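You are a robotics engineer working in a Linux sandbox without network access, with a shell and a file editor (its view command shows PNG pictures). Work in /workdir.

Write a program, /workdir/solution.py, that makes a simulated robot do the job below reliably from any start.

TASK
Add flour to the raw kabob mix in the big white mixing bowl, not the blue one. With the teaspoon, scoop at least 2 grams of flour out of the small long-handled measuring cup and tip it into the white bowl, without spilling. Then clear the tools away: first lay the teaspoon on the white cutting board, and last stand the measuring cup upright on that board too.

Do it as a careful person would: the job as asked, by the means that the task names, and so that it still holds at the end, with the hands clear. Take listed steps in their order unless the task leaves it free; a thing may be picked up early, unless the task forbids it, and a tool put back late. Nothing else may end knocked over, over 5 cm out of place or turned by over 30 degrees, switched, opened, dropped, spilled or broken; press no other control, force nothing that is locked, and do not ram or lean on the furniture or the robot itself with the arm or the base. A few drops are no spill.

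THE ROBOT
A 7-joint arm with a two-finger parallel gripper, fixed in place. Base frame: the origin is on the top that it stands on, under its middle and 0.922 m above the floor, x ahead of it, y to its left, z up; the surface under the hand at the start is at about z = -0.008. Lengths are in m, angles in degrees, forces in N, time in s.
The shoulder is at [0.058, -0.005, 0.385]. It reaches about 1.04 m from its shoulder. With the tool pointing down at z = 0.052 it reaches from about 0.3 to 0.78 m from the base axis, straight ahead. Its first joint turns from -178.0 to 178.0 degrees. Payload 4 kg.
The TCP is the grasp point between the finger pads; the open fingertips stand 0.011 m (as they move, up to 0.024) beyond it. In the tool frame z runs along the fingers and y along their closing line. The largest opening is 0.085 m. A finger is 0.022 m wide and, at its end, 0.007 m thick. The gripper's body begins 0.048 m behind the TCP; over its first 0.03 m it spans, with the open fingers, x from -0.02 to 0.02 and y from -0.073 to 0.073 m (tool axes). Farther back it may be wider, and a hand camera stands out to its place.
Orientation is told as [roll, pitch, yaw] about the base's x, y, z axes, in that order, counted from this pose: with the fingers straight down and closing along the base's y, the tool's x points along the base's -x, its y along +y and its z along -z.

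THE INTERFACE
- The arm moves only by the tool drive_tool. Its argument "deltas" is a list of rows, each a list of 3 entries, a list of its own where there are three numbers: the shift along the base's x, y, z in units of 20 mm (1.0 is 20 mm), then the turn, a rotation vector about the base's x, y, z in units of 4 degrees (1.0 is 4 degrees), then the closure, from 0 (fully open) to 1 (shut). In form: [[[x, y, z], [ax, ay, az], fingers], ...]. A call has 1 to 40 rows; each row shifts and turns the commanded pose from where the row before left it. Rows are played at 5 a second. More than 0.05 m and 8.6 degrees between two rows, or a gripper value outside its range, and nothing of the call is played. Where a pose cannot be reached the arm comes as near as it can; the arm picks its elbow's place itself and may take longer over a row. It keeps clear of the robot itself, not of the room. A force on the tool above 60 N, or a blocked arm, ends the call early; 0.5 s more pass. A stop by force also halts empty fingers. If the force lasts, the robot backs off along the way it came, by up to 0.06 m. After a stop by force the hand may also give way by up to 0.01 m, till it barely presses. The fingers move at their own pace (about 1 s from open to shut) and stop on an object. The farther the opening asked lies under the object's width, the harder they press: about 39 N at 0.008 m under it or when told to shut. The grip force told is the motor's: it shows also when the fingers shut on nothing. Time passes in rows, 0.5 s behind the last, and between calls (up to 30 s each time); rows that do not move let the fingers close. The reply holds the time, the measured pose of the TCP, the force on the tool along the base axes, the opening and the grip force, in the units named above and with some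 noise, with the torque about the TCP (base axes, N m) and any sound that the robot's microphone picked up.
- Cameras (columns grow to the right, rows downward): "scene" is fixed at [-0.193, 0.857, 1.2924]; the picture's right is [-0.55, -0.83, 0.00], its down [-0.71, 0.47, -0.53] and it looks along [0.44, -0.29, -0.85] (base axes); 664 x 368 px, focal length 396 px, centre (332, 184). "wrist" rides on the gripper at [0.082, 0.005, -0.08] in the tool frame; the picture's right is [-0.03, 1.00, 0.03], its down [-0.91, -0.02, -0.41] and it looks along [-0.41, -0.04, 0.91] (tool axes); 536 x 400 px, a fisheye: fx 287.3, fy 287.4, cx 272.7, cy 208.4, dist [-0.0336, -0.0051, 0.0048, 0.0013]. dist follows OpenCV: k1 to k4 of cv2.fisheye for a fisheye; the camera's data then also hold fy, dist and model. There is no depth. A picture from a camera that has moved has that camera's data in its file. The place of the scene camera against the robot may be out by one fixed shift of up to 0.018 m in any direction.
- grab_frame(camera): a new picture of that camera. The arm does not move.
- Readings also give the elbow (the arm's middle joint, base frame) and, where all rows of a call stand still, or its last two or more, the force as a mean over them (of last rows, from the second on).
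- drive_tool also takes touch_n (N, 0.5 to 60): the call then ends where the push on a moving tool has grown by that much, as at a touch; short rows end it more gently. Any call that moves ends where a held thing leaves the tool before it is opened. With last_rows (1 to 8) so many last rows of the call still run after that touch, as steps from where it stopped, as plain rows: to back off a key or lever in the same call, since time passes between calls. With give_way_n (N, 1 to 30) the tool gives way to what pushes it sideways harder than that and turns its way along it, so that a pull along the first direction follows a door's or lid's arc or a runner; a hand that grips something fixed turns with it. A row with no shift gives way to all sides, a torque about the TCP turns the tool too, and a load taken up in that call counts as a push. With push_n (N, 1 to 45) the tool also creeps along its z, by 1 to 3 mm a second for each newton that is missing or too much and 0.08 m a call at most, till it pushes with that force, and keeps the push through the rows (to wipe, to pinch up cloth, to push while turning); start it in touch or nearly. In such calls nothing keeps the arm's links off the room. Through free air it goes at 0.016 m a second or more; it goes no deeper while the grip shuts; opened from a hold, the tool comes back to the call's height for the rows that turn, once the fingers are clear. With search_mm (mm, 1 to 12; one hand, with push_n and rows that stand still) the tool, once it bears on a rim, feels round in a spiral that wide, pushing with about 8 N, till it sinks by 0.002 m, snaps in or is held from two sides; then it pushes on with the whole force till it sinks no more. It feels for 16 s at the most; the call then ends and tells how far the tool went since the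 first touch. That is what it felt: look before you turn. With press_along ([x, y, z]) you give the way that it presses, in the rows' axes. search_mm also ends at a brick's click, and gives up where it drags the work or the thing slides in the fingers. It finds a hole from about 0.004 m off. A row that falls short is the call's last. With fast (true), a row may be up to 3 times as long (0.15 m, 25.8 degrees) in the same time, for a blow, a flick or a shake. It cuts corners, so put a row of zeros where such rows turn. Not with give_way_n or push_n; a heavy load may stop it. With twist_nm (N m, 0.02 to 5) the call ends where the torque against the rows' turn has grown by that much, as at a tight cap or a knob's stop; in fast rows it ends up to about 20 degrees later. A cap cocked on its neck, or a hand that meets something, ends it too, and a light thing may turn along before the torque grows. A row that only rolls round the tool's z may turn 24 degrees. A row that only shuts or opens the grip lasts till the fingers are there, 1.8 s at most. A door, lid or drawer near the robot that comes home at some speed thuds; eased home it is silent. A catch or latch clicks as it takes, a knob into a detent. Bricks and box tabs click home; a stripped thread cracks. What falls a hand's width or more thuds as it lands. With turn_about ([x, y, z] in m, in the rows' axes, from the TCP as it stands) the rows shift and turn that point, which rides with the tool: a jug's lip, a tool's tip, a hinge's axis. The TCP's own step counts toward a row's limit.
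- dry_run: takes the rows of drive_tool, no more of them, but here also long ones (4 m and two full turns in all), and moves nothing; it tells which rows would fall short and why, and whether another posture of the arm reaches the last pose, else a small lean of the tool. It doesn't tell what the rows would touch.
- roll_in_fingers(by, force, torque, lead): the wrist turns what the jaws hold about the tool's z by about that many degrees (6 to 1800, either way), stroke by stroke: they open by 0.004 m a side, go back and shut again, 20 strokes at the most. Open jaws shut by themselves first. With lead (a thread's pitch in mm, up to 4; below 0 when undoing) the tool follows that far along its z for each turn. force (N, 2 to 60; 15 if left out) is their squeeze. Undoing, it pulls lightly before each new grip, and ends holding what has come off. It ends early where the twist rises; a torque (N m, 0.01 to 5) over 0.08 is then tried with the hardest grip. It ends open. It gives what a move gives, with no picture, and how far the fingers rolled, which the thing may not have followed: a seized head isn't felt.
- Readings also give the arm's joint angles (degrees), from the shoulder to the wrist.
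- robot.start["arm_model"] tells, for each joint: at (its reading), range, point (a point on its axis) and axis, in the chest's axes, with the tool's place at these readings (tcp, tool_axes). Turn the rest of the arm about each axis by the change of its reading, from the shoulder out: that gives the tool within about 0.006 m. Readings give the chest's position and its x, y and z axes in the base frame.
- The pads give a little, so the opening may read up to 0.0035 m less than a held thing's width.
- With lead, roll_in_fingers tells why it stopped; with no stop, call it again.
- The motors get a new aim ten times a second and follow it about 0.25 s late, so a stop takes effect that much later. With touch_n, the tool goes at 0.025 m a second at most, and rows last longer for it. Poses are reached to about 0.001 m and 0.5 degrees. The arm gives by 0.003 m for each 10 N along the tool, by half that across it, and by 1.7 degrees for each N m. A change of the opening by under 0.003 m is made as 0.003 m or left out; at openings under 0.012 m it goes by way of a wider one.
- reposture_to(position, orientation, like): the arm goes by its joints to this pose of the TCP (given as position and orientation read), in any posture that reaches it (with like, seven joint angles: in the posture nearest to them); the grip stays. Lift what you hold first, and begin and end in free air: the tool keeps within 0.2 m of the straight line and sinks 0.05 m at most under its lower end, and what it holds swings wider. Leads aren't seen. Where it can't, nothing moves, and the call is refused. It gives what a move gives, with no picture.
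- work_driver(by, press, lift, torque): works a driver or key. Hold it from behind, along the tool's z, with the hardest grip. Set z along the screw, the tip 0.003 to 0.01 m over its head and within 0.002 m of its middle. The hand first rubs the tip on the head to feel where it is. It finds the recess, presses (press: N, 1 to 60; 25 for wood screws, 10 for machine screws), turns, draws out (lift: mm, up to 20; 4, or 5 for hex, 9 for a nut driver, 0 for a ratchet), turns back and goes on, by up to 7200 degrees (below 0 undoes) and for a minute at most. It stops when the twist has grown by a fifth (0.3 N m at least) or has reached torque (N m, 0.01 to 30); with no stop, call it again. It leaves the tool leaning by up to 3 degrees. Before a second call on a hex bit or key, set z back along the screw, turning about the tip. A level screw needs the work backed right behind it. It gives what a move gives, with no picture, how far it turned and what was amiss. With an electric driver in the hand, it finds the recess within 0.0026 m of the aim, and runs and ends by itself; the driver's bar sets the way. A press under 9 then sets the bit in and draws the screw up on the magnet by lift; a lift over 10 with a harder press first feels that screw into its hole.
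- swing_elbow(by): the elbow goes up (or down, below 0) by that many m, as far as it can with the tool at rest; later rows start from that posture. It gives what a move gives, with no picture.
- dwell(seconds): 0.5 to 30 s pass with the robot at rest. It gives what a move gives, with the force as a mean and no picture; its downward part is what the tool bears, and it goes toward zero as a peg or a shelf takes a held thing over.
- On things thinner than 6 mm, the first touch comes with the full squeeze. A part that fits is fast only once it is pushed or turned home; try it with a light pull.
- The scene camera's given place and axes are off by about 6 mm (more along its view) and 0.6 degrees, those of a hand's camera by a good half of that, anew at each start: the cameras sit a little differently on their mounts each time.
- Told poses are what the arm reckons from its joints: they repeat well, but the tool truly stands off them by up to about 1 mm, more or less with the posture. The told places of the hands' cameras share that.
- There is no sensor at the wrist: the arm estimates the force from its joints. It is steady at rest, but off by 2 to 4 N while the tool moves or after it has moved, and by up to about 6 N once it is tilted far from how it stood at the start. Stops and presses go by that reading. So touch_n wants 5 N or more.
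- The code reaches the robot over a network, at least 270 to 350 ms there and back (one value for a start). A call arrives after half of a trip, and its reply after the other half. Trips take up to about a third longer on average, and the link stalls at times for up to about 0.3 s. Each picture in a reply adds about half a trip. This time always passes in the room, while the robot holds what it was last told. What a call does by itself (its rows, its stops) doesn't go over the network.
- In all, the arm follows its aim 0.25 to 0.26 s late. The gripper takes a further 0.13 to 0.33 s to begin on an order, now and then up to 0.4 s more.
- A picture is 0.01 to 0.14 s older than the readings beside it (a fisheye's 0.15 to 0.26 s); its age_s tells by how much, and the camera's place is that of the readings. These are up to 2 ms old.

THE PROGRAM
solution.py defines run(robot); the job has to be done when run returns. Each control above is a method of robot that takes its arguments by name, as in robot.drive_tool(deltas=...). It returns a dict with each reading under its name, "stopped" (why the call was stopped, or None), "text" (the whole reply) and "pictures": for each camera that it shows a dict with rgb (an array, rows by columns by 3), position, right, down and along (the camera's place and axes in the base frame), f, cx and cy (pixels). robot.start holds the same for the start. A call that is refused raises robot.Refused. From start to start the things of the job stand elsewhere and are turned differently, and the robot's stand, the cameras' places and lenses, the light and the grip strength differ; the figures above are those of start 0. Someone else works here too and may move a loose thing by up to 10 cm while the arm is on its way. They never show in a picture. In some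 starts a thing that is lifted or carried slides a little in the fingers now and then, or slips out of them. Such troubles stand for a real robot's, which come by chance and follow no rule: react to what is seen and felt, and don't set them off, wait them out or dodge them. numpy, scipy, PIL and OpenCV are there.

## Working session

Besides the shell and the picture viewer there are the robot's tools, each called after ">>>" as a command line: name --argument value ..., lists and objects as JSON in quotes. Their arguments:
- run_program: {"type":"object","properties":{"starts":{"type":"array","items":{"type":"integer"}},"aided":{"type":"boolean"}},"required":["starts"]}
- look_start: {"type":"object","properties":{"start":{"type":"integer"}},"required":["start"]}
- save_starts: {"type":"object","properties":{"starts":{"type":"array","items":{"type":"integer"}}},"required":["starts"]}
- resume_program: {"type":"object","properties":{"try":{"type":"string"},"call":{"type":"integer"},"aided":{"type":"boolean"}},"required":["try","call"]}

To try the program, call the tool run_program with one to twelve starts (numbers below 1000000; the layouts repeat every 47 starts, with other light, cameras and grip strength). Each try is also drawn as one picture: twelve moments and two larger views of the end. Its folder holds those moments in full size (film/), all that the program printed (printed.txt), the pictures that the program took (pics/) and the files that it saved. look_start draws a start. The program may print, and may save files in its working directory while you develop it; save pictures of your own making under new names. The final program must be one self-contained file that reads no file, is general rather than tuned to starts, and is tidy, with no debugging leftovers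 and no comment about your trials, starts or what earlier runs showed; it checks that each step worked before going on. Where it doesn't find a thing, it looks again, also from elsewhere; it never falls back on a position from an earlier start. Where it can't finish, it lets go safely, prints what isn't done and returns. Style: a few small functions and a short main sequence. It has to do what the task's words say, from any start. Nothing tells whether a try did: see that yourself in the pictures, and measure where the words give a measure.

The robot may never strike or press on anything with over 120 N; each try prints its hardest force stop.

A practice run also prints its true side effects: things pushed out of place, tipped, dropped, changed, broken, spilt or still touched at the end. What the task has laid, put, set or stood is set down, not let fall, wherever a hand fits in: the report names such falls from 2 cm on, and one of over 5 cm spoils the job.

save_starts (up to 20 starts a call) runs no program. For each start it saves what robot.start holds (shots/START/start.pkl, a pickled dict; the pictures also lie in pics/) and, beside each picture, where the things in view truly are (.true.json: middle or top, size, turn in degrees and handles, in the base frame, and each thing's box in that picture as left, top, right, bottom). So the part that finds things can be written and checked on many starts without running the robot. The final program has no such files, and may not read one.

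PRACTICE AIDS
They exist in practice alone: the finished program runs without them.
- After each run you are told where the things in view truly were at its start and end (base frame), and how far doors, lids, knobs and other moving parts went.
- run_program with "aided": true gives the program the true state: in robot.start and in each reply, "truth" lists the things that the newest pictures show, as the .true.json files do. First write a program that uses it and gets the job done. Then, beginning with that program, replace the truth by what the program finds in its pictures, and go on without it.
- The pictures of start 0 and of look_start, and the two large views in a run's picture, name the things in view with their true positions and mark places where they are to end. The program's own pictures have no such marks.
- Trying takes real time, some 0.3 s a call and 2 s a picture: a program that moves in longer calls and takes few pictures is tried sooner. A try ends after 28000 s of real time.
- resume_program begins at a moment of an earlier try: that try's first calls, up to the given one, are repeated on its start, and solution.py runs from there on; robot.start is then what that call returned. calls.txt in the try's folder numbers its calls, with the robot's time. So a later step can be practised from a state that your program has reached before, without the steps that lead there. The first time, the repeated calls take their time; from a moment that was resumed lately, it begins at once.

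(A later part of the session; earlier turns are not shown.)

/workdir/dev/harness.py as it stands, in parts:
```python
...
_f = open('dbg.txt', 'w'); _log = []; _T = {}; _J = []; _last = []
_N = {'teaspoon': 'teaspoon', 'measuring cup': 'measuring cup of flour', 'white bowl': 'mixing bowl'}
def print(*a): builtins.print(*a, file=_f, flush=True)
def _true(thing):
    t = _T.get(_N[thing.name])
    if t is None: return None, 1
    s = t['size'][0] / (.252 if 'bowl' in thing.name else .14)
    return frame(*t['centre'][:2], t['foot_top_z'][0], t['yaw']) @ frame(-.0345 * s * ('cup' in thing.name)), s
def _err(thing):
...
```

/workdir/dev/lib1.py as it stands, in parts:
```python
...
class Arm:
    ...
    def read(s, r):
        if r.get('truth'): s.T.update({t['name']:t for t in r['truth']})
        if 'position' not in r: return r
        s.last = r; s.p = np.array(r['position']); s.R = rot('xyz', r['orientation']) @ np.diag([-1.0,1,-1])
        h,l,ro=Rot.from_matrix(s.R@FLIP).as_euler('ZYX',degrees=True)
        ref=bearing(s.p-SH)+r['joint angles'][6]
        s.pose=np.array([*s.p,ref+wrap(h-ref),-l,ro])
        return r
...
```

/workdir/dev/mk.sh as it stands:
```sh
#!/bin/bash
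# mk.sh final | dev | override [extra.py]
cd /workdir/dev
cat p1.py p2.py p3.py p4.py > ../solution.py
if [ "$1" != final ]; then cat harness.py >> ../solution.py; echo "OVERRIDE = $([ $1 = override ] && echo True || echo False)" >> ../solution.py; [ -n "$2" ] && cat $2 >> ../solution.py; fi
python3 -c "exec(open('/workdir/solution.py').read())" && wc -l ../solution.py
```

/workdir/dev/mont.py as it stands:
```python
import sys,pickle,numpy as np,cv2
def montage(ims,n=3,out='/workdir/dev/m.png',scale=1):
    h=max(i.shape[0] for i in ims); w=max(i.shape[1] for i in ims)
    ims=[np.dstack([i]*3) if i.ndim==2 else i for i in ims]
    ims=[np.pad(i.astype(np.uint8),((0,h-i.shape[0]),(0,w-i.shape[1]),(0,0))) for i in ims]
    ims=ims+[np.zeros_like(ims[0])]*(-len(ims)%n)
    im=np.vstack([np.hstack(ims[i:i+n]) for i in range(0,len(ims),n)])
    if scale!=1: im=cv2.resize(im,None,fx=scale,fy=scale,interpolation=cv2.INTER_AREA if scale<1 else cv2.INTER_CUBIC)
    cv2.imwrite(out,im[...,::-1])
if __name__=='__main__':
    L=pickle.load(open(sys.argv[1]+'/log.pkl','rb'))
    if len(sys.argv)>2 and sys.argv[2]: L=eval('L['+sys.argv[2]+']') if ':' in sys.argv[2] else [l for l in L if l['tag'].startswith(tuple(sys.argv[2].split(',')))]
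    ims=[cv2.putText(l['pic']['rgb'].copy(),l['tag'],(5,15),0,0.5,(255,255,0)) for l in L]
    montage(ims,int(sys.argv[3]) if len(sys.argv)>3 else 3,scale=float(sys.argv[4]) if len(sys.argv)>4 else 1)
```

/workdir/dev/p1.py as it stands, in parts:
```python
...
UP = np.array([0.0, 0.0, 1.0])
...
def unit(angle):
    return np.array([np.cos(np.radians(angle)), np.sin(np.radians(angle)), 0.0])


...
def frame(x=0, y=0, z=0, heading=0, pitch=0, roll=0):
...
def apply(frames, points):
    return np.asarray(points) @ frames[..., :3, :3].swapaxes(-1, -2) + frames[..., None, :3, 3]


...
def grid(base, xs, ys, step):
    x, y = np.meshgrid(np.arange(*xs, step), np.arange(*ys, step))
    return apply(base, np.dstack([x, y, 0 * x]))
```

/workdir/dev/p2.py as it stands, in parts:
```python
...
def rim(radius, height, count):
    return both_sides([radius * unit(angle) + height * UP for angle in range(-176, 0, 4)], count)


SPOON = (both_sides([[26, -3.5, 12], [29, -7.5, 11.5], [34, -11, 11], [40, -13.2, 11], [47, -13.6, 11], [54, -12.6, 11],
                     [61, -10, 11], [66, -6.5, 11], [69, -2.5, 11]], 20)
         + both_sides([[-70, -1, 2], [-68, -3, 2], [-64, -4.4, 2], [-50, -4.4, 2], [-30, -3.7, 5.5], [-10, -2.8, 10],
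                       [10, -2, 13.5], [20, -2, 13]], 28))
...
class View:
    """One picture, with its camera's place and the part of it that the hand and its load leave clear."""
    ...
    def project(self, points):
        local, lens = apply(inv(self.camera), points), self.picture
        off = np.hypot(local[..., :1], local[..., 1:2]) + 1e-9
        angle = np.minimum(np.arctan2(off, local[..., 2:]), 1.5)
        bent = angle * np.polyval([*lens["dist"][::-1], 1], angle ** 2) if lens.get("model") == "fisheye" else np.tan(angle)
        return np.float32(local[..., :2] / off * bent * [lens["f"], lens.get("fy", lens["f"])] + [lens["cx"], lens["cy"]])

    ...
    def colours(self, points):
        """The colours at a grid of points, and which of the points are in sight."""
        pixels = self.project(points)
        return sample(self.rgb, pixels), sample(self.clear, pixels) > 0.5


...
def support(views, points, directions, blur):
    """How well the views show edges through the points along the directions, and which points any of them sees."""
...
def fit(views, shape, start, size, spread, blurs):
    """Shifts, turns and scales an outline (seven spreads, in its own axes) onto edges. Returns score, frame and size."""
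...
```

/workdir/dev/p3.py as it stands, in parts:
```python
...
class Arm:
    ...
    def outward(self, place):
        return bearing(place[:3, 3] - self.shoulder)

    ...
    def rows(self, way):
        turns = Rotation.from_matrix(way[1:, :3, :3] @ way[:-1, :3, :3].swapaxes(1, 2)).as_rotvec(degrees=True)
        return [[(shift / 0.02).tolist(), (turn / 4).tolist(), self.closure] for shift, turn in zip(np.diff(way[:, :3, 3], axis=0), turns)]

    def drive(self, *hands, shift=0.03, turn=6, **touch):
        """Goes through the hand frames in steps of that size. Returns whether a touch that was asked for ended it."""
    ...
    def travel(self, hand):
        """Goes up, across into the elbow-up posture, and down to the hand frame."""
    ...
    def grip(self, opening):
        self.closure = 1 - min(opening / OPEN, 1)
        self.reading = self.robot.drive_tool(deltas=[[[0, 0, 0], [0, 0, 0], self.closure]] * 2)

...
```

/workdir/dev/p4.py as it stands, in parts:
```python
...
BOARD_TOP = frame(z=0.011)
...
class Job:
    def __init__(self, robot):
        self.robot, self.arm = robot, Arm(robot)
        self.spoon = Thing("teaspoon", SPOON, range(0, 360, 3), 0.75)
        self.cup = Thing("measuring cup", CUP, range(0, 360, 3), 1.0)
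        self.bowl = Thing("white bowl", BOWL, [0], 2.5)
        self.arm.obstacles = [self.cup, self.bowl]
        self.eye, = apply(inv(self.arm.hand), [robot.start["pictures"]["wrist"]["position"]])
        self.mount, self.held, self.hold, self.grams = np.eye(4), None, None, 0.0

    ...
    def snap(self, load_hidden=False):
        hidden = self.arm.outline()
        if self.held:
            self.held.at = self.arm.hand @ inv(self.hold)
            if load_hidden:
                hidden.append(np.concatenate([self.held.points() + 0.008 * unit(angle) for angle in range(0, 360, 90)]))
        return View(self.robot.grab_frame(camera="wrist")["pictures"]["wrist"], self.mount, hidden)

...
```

View /workdir/runs/010_start7/film.png

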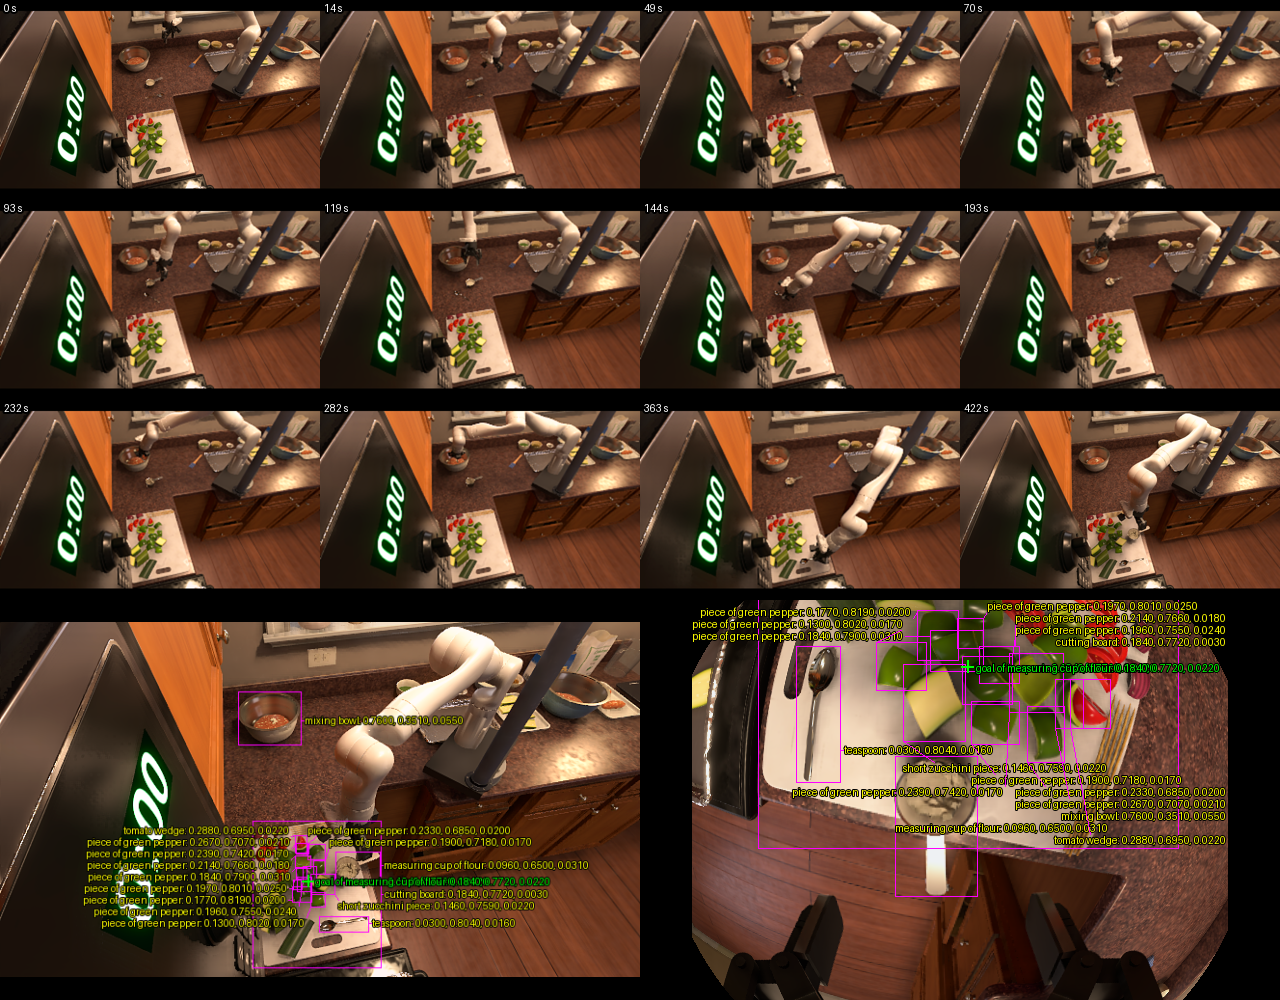

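```bash
cd /workdir/dev && cat > off.py <<'E'
exec(open('/workdir/dev/p1.py').read()+open('/workdir/dev/p2.py').read()+open('/workdir/dev/p3.py').read()+open('/workdir/dev/p4.py').read())
import pickle,glob,sys,time
np.set_printoptions(precision=3,suppress=True,linewidth=200)
from mont import montage
def load(r): return pickle.load(open((r if '/' in r else '/workdir/runs/'+r)+'/log.pkl','rb'))
def view(l,mount=None):
    v=View(l['pic'],l['mount'] if mount is None else mount); v.clear=np.float32(np.unpackbits(l['clear']).reshape(v.clear.shape)); return v
def true(l,n):
    t=l['truth'][{'spoon':'teaspoon','cup':'measuring cup of flour','bowl':'mixing bowl'}[n]]; s=t['size'][0]/(.252 if n=='bowl' else .14)
    return frame(*t['centre'][:2],t['foot_top_z'][0],t['yaw'])@frame(-.0345*s*(n=='cup')),s
def draw(v,pts,k=1,im=None,col=(0,255,0)):
    im=cv2.resize(v.picture['rgb'],None,fx=k,fy=k,interpolation=cv2.INTER_CUBIC) if im is None else im
    for p in v.project(pts): cv2.circle(im,tuple(int(round((c+.5)*k-.5)) for c in p),1 if k>1 else 0,col,-1)
    return im
def label(im,t): return cv2.putText(np.ascontiguousarray(np.uint8(im)),str(t),(3,13),0,0.45,(255,255,0))
E
grep -e weigh -e hold -e OVERR -e Trouble -e calib ../runs/010_start3/dbg.txt | grep -v '^#'; python3 - <<'E'
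from off import *
ims=[]
for r in ('010_start3','010_start7'):
    L=load(r)
    for tag in ('add_flour/pour','scoop/insist/check'):
        row=[label(l['pic']['rgb'][0:220,170:370],i) for i,l in enumerate(L) if l['tag']==tag]
        ims+=row[:6]+[row[0]*0]*(6-len(row))
montage(ims,6,scale=1.4)
E
```

```text
    calib [ 5.   4.  -4.1] -0.0091 -0.009
    !!! OVERRIDE
    hold [0.2] [-1.3  0.8  1. ] [-0.3  0.4 -0.7] [ 2.1  0.9 -0.9] -0.8
    !!! OVERRIDE
    hold [0.29] [-2.6  0.3  0.9] [0. 2. 0.] [ 0.9  0.9 -0.1] 1.9
    hold [0.24] [-2.9  0.3  0.5] [ 0.3  2.4 -0.2] [0.8 0.  0.5] 0.4
    weigh 1.35
    !!! OVERRIDE
    hold [0.26] [-2.9  0.4  0.2] [ 0.4  4.2 -0.2] [ 1.4 -0.  -0.3] 0.7
    hold [0.2] [-6.   0.   0.3] [-0.4  4.9  0.2] [-1.8  0.3  1.2] 0.2
    weigh 0.38
    !!! OVERRIDE
    hold [0.21] [-3.3 -0.1  0.2] [-0.5  4.3  1. ] [-0.2 -0.1  0.6] -1.4
    hold [0.27] [-3.4  0.7  0. ] [0.2 5.7 0.8] [ 1.1  1.  -0.1] -0.2
    weigh 0.83
    !!! OVERRIDE
    hold [0.2] [-3.4  0.   0.2] [-0.7  5.2  2.1] [ 0.3 -0.1  0.4] -0.5
    hold [0.31] [-3.2  0.9  0.2] [0.3 5.9 1. ] [ 0.2  0.8 -0.4] 0.1
    weigh 0.42
    !!! OVERRIDE
    hold [0.18] [-3.4  0.1  0.4] [-0.6  5.7  2.6] [0.6 0.  1.1] 0.0
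    hold [0.31] [-3.8  1.2  0.2] [-0.2  7.2  1.3] [0.7 0.4 0.8] -0.6
    weigh 0.12
    hold [0.22] [-0.5  0.5  0.6] [-0.4  6.8  1.5] [ 3.3 -0.1  1.4] 0.2
Trouble: the hand has no room
    hold [0.21] [-0.5  0.1  0.6] [-0.4  6.8  1.8] [ 3.6 -0.7  1.5] 0.1
```

View /workdir/dev/m.png

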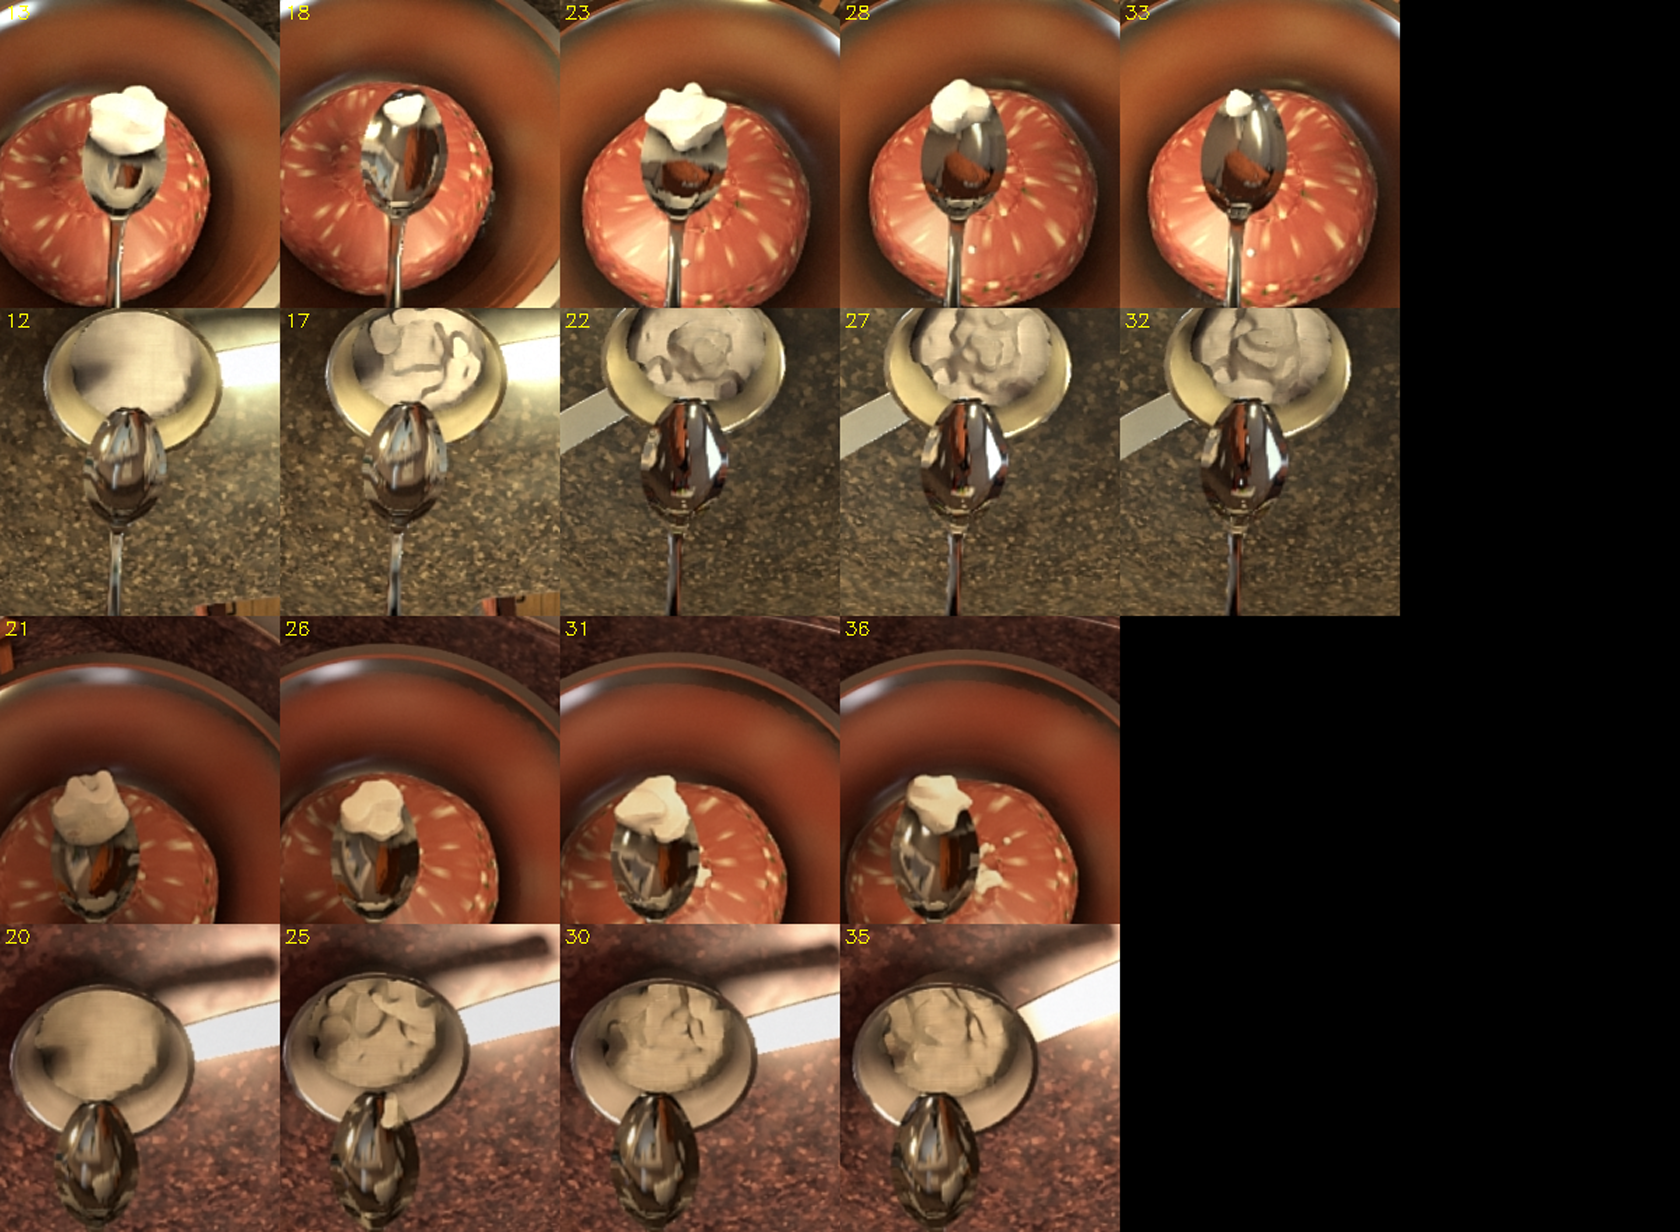

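```bash
cd /workdir/dev && python3 - <<'E'
import json,glob
seen={}
for f in glob.glob('../shots/*/pics/*.true.json'):
    for x in json.load(open(f))['things']: seen.setdefault(x['name'],x)
print(list(seen))
for n in seen:
    if 'flour' in n or 'mix' in n: print(seen[n])
E
grep -n '' ../runs/010_start7/calls.txt | sed -n '52,72p;140,160p' | cut -c1-110
```

```text
['teaspoon', 'measuring cup of flour', 'mixing bowl', 'cutting board', 'bamboo skewer', 'piece of green pepper', 'short zucchini piece', 'pastry brush', 'pillar candle', 'potted orchid', 'bowl of cilantro chutney', 'raw kabob mix', 'tomato wedge', 'piece of red onion', 'oil dish']
{'name': 'measuring cup of flour', 'centre': [0.526, 0.179, 0.013], 'size': [0.138, 0.07, 0.044], 'yaw': -138.0, 'tilt': 0, 'foot_top_z': [-0.009, 0.035], 'box': [129, 307, 165, 342]}
{'name': 'mixing bowl', 'centre': [0.828, 0.237, 0.047], 'size': [0.248, 0.248, 0.113], 'yaw': -144.0, 'tilt': 0, 'foot_top_z': [-0.009, 0.104], 'box': [146, 358, 198, 384]}
{'name': 'raw kabob mix', 'centre': [0.642, 0.179, 0.017], 'corners': [[0.716, 0.208, 0.017], [0.604, 0.248, 0.017], [0.57, 0.153, 0.016], [0.659, 0.102, 0.017]], 'top_z': 0.045, 'box': [180, 196, 287, 283]}
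52:52 129.1 s grab_frame
53:53 134.5 s reposture_to
54:54 136.3 s drive_tool
55:55 136.6 s grab_frame
56:56 139.1 s drive_tool
57:57 140.6 s drive_tool
58:58 144.3 s drive_tool
59:59 145.3 s drive_tool
60:60 145.6 s grab_frame
61:61 147.8 s drive_tool
62:62 150.2 s drive_tool
63:63 150.5 s grab_frame
64:64 152.6 s drive_tool
65:65 157.8 s reposture_to
66:66 158.1 s grab_frame
67:67 162.9 s reposture_to
68:68 164.3 s drive_tool
69:69 164.6 s grab_frame
70:70 165.2 s grab_frame
71:71 168.1 s drive_tool
72:72 176.9 s drive_tool
140:140 386.2 s drive_tool
141:141 386.5 s grab_frame
142:142 389.7 s drive_tool
143:143 390.0 s grab_frame
144:144 392.8 s drive_tool
145:145 395.0 s drive_tool
146:146 396.9 s drive_tool
147:147 399.9 s reposture_to
148:148 400.2 s grab_frame
149:149 402.8 s reposture_to
150:150 403.1 s grab_frame
151:151 406.7 s reposture_to
152:152 408.5 s drive_tool
153:153 410.0 s drive_tool
154:154 414.8 s drive_tool
155:155 416.3 s drive_tool
156:156 418.2 s drive_tool
157:157 419.4 s drive_tool
158:158 419.7 s grab_frame
159:159 421.5 s drive_tool
```

```bash
cd /workdir/dev && cat > x1.py <<'E'
def _run(robot):
    j=Job(robot); a=j.arm; _J[:]=[j]
    robot.grab_frame(camera='scene')
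    t=_T['cutting board']; a.counter=frame(*t['centre'][:2],t['foot_top_z'][0],t['yaw'])
    def raw(way):
        a.reading=robot.drive_tool(deltas=a.rows(np.r_[[a.aim],way])); a.aim=way[-1]; print(a.reading['joint angles'],_T['measuring cup of flour']['tilt'])
    C,_=_true(j.cup); out=a.outward(C)
    g=frame(*C[:3,3])@frame(0,0,.035,out,-55)
    a.travel(frame(z=.06)@g); a.drive(g,shift=.01); a.grip(0); a.drive(frame(z=.12)@g)
    k=np.linspace(0,1,31)[1:]
    raw(a.aim@frame(pitch=-45*k)); raw(a.aim@frame(heading=168*k))
    robot.drive_tool(deltas=[[[0,0,s],[0,0,0],1] for s in (3,0,-3,0)*4],fast=True)
    raw(a.aim@frame(heading=-168*k)); j.snap()
E
./mk.sh dev x1.py
```

```text
839 ../solution.py
```

>>> run_program --starts '[7]' --aided true

```text
start 7: the program ran to its end; ended at 41 s after 11 calls; force stops 0; side effects: flour cup tipped; spilled 29 ml or g; flour cup is still touched; something was spilt; picture: runs/011_start7/film.png
truly, at the start (base frame, m): teaspoon middle [0.413, 0.511, 0.004], turned -130.0 degrees; measuring cup of flour middle [0.492, 0.417, 0.019], turned -112.0 degrees; mixing bowl middle [0.76, 0.351, 0.055], turned -137.0 degrees; cutting board middle [0.184, 0.772, 0.003], turned -39.0 degrees; potted orchid middle [0.799, 0.01, 0.516], turned -51.0 degrees; pastry brush middle [0.386, -0.033, 0.002], turned 94.0 degrees; raw kabob mix middle [0.76, 0.351, 0.023]
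truly, at the end (base frame, m): teaspoon middle [0.411, 0.512, 0.004], turned -130.0 degrees; measuring cup of flour middle [0.505, 0.43, 0.12], turned -105.0 degrees; mixing bowl middle [0.76, 0.351, 0.055], turned -137.0 degrees; cutting board middle [0.184, 0.772, 0.003], turned -39.0 degrees; bamboo skewer middle [0.295, 0.6, 0.011], turned 49.0 degrees; bamboo skewer middle [0.291, 0.606, 0.011], turned 50.0 degrees; raw kabob mix middle [0.76, 0.351, 0.023]; bamboo skewer middle [0.282, 0.606, 0.011], turned 51.0 degrees; bamboo skewer middle [0.279, 0.613, 0.011], turned 51.0 degrees; piece of red onion middle [0.374, 0.706, 0.017], turned 61.0 degrees; bamboo skewer middle [0.275, 0.619, 0.011], turned 52.0 degrees; piece of red onion middle [0.413, 0.757, 0.017], turned 41.0 degrees; tomato wedge middle [0.288, 0.695, 0.022], turned 121.0 degrees; tomato wedge middle [0.33, 0.735, 0.022], turned -72.0 degrees; tomato wedge middle [0.358, 0.762, 0.022], turned -64.0 degrees; piece of green pepper middle [0.267, 0.707, 0.021], turned -103.0 degrees
```

>>> resume_program --try "010_start7" --call 138 --aided true

```text
start 7: the program ran to its end; ended at 420 s after 11 calls; force stops 0; side effects: flour cup tipped; spilled 24 ml or g; flour cup is still touched; something was spilt; picture: runs/012_start7/film.png
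truly, at the start (base frame, m): teaspoon middle [0.413, 0.511, 0.004], turned -130.0 degrees; measuring cup of flour middle [0.492, 0.417, 0.019], turned -112.0 degrees; mixing bowl middle [0.76, 0.351, 0.055], turned -137.0 degrees; cutting board middle [0.184, 0.772, 0.003], turned -39.0 degrees; potted orchid middle [0.799, 0.01, 0.516], turned -51.0 degrees; pastry brush middle [0.386, -0.033, 0.002], turned 94.0 degrees; raw kabob mix middle [0.76, 0.351, 0.023]
truly, at the end (base frame, m): teaspoon middle [0.03, 0.804, 0.016], turned 51.0 degrees; measuring cup of flour middle [0.516, 0.421, 0.121], turned -108.0 degrees; mixing bowl middle [0.76, 0.351, 0.055], turned -137.0 degrees; cutting board middle [0.184, 0.772, 0.003], turned -39.0 degrees; raw kabob mix middle [0.76, 0.351, 0.023]; bamboo skewer middle [0.295, 0.6, 0.011], turned 49.0 degrees; bamboo skewer middle [0.291, 0.606, 0.011], turned 50.0 degrees; bamboo skewer middle [0.282, 0.606, 0.011], turned 51.0 degrees; bamboo skewer middle [0.279, 0.613, 0.011], turned 51.0 degrees; piece of red onion middle [0.374, 0.706, 0.017], turned 61.0 degrees; bamboo skewer middle [0.275, 0.619, 0.011], turned 52.0 degrees; piece of red onion middle [0.413, 0.757, 0.017], turned 41.0 degrees; tomato wedge middle [0.288, 0.695, 0.022], turned 121.0 degrees; tomato wedge middle [0.33, 0.735, 0.022], turned -72.0 degrees; tomato wedge middle [0.358, 0.762, 0.022], turned -64.0 degrees; piece of green pepper middle [0.267, 0.707, 0.021], turned -103.0 degrees
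```

```bash
cd /workdir/dev && cat ../runs/011_start7/dbg.txt; python3 - <<'E'
from off import *
ims=[load(r)[-1]['pic']['rgb'] for r in ('011_start7','012_start7')]
L=load('010_start7'); print(L[0]['truth']['measuring cup of flour'])
l=L[20]; v=view(l); F,s=true(l,'cup')
ring=lambda r,z:apply(F,np.array([r*unit(a)+z*UP for a in range(0,360,10)])*s)
im=draw(v,ring(.0345,.043),3); im=draw(v,ring(.029,.016),3,im,(255,0,0)); ims.append(im[20:420,450:986])
montage(ims,3)
E
```

```text
[44.4, 88.1, -0.3, 109.1, 1.4, -117.1, 1.0] 45
[83.3, 102.3, 42.9, 110.2, -42.2, -95.4, 114.3] 153
[45.4, 88.1, 0.7, 109.1, 0.0, -117.2, -0.5] 45
#0  40.4 [  45   88    1  109    0 -117    0] 0.0712
END 40.4 0.0
{'name': 'measuring cup of flour', 'centre': [0.492, 0.417, 0.019], 'size': [0.143, 0.072, 0.045], 'yaw': -112.0, 'tilt': 0, 'foot_top_z': [-0.003, 0.042]}
```

View /workdir/dev/m.png

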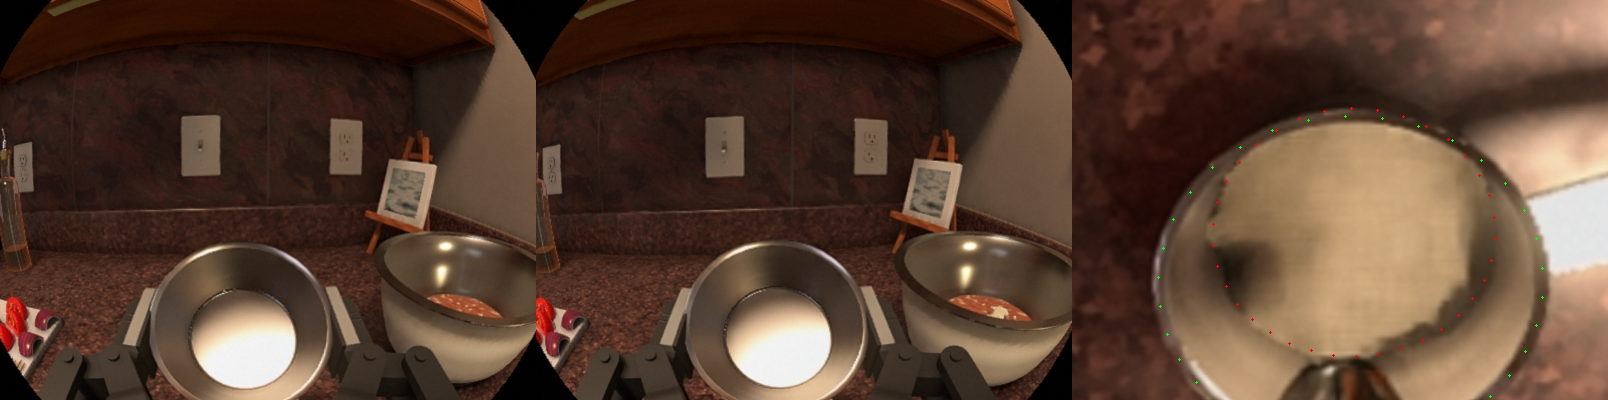

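```bash
cd /workdir/dev && python3 - <<'E'
from off import *
L=load('010_start7'); m=L[20]['mount']
l=load('011_start7')[-1]; v=view(l,m); s=1.021
at=l['hand']@inv(frame(0,0,.035,0,-55))
v.clear[:]=1
sc,at,_=fit([v],rim(35.3,44,30),at,s,[.002,.002,.002,0,2,1,0],[2.5,1]); print(sc,(inv(l['hand']@inv(frame(0,0,.035,0,-55)))@at)[:3])
best=[]
for z in np.arange(-4,12,1):
  for r in np.arange(20,30,.25):
    P=np.concatenate(rim(r,z,30))*s; D=np.cross(UP,P); D/=norm(D,axis=1,keepdims=True)
    best.append((support([v],apply(at,P)[None],(D@at[:3,:3].T)[None],1)[0].mean(),z,r))
print(np.array(sorted(best)[::-1][:6]))
_,z,r=max(best)
im=draw(v,apply(at,np.concatenate(rim(35.3,44,30)+rim(r,z,30))*s),3)
ims=[im[680:1200,420:1020]]
# flour level: ortho crops at several z from fresh views
V=[view(L[i],m) for i in (1,2,4,5,20)]; F,s=true(L[20],'cup'); F=L[21]['est']['measuring cup'][0]
rows=[]
for z in (.012,.016,.020,.024):
    P=grid(F@frame(z=z),(-.04,.04),(-.04,.04),.0005)
    rows.append(np.hstack([cv2.circle(label(v.colours(P)[0],z),(80,80),54,(0,255,0),1) for v in V]))
ims.append(np.vstack(rows)); montage(ims,2)
E
```

```text
0.5429780258951644 [[ 1.    -0.     0.02  -0.   ]
 [-0.     1.     0.003 -0.001]
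 [-0.02  -0.003  1.    -0.002]]
[[ 0.582  1.    26.75 ]
 [ 0.581  3.    26.5  ]
 [ 0.58   2.    26.75 ]
 [ 0.579  2.    26.5  ]
 [ 0.577  0.    27.   ]
 [ 0.576  4.    26.25 ]]
```

View /workdir/dev/m.png

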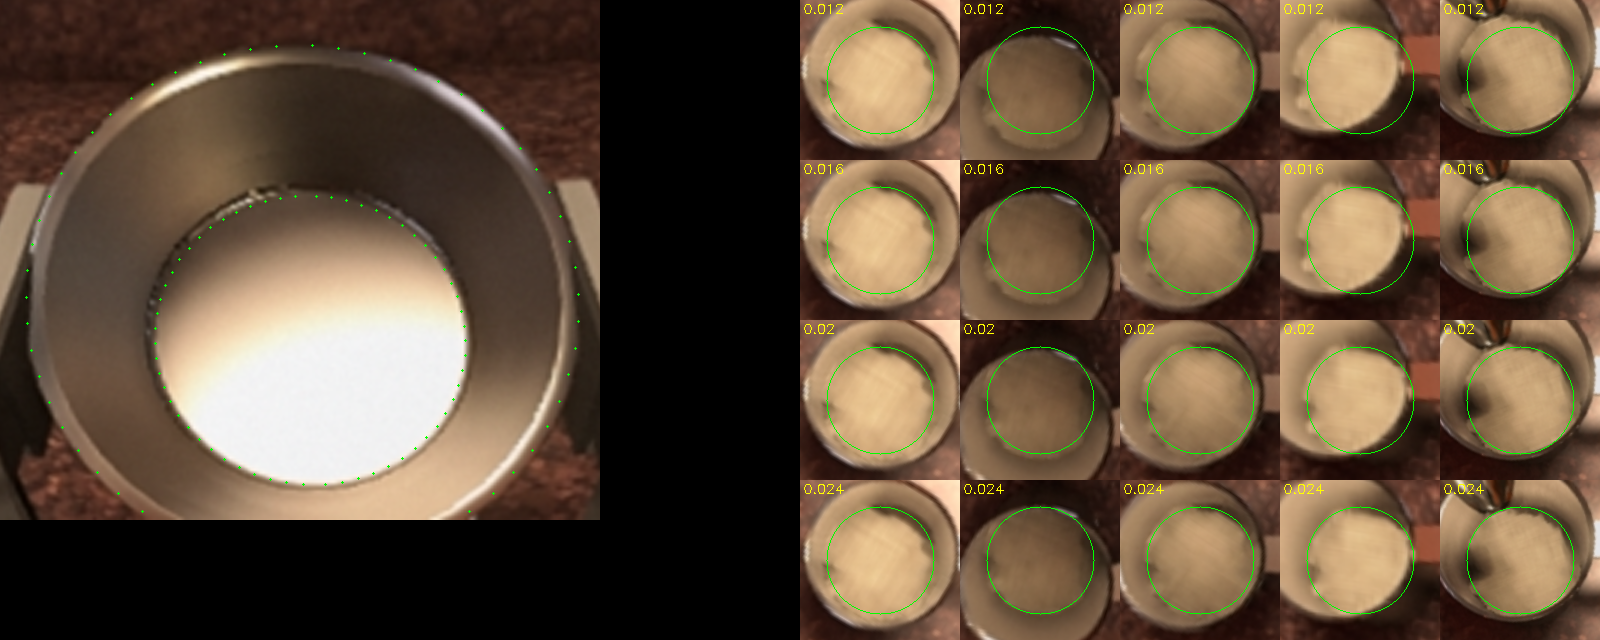

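```bash
cd /workdir/dev
python3 - <<'E'
from off import *
ims=[]
for r in ('010_start3','010_start7'):
    L=load(r)
    for i,l in enumerate(L):
        if l['stack'][-2:]==['insist','check'] and ('take_spoon' in l['stack'] or 'lay_spoon' in l['stack']):
            v=view(l); F,s=true(l,'spoon')
            sc,at,s2=fit([v],SPOON,F,s,[.001,.001,0,.5,0,0,0],[1])
            P=grid(at@frame(z=.011),(-.08,.08),(-.022,.022),.0002); im=np.uint8(np.clip(v.colours(P)[0]*1.5,0,255))
            eye=v.camera[:3,3]; Q=apply(at,np.concatenate(SPOON)*s); Q=eye+(Q-eye)*((at[2,3]+.011-eye[2])/(Q[:,2]-eye[2]))[:,None]
            for x,y,_ in apply(inv(at),Q): cv2.circle(im,(int((x+.08)/.0002),int((y+.022)/.0002)),1,(0,255,0),-1)
            ims.append(label(im,f"{r} {i} {sc:.2f} {((inv(F)@at)[:2,3]*1000).round(1)}"))
montage(ims,2)
E
```

```text
(no output)
```

View /workdir/dev/m.png

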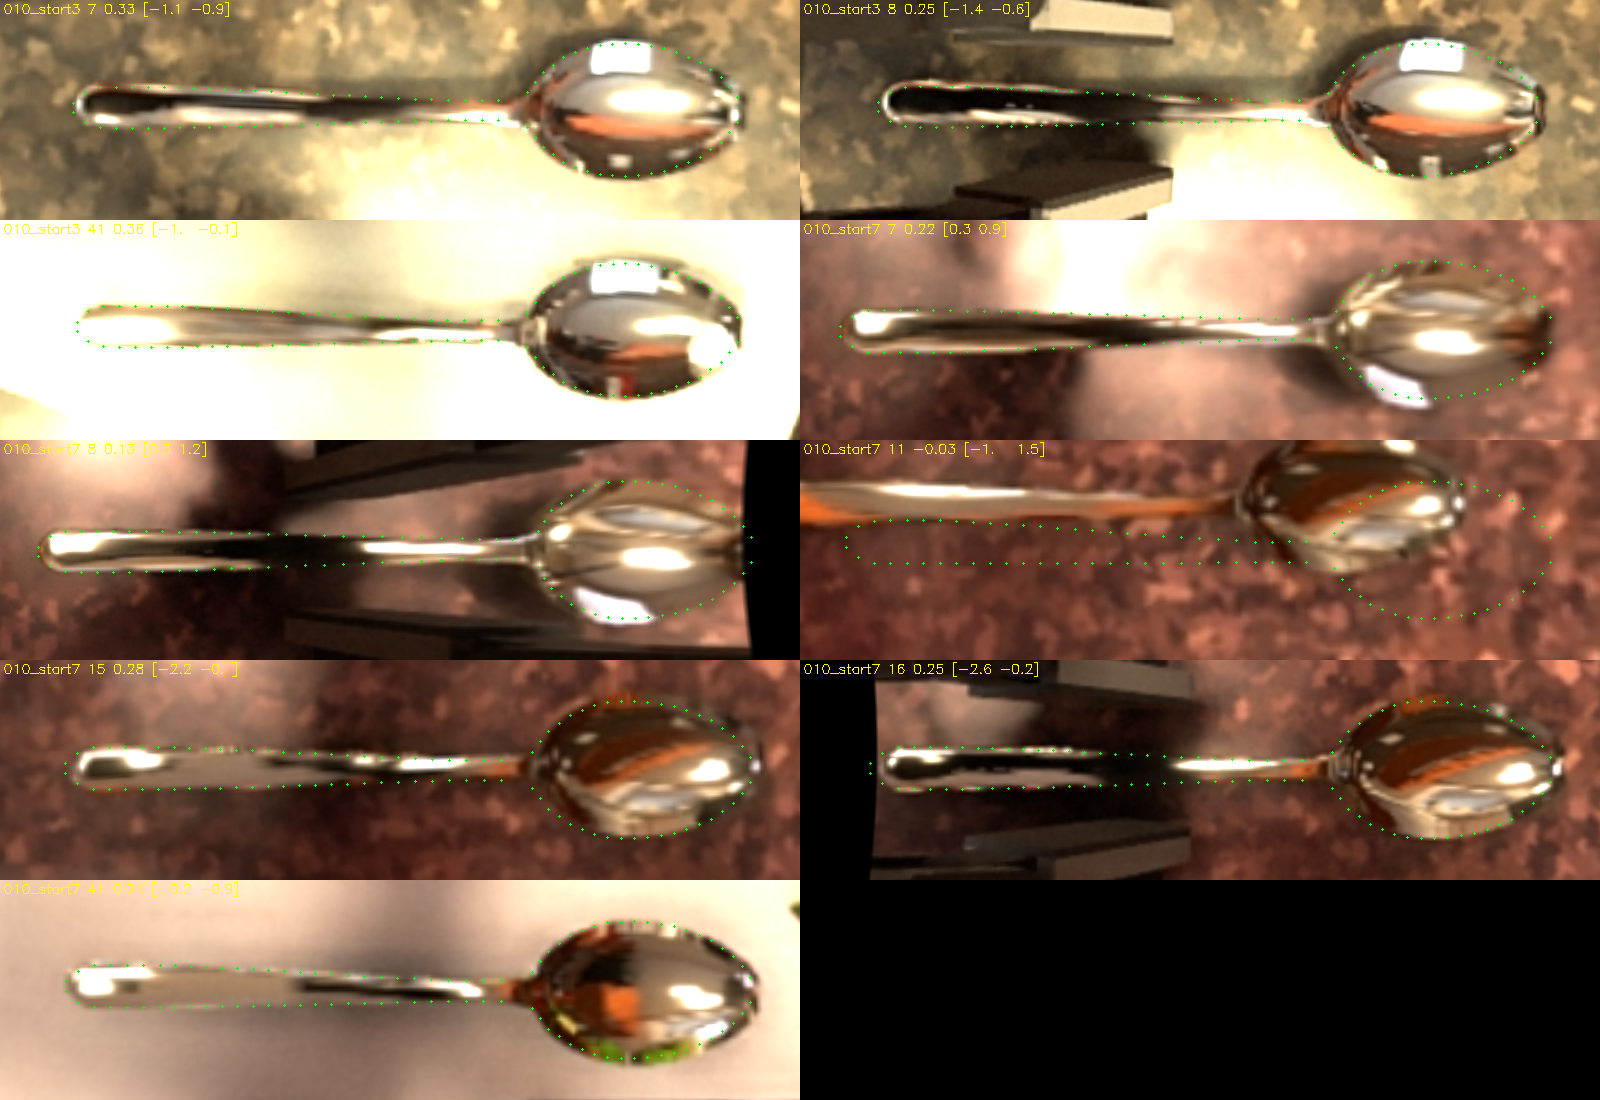

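```bash
cd /workdir/dev && cat > tb.py <<'E'
from off import *
ims=[]
for r in sorted(glob.glob('../runs/'+sys.argv[1])):
    L=load(r); I=[i for i,l in enumerate(L) if 'free_board' in l['stack']]
    for i in I[::2]:
        top=L[i]['counter']@BOARD_TOP
        points = grid(top, (-0.26, 0.26), (-0.2, 0.1), .002)
        beyond = (abs(apply(inv(top), points)[..., :2]) - [0.206, 0.165]).max(-1)
        row=[]
        for l in L[i:i+2]:
            rgb,sees=view(l).colours(points)
            tint = np.log(cv2.blur(rgb, (3, 3)) + 15)
            inside = tint[sees & (beyond < 0)]
            tint -= np.median(inside[inside[:, 2] >= np.median(inside[:, 2])], axis=0)
            row+=[label(rgb*(.5+.5*sees[...,None]),r[8:]),np.clip(np.dstack([np.ptp(tint,axis=-1)*600,255*(np.ptp(tint,axis=-1)<.22)*(tint.mean(-1)>-.7)*sees,-tint.mean(-1)*250]),0,255)]
        ims.append(np.hstack(row))
montage(ims,1,scale=1.2)
E
python3 tb.py '010*'
```

```text
(no output)
```

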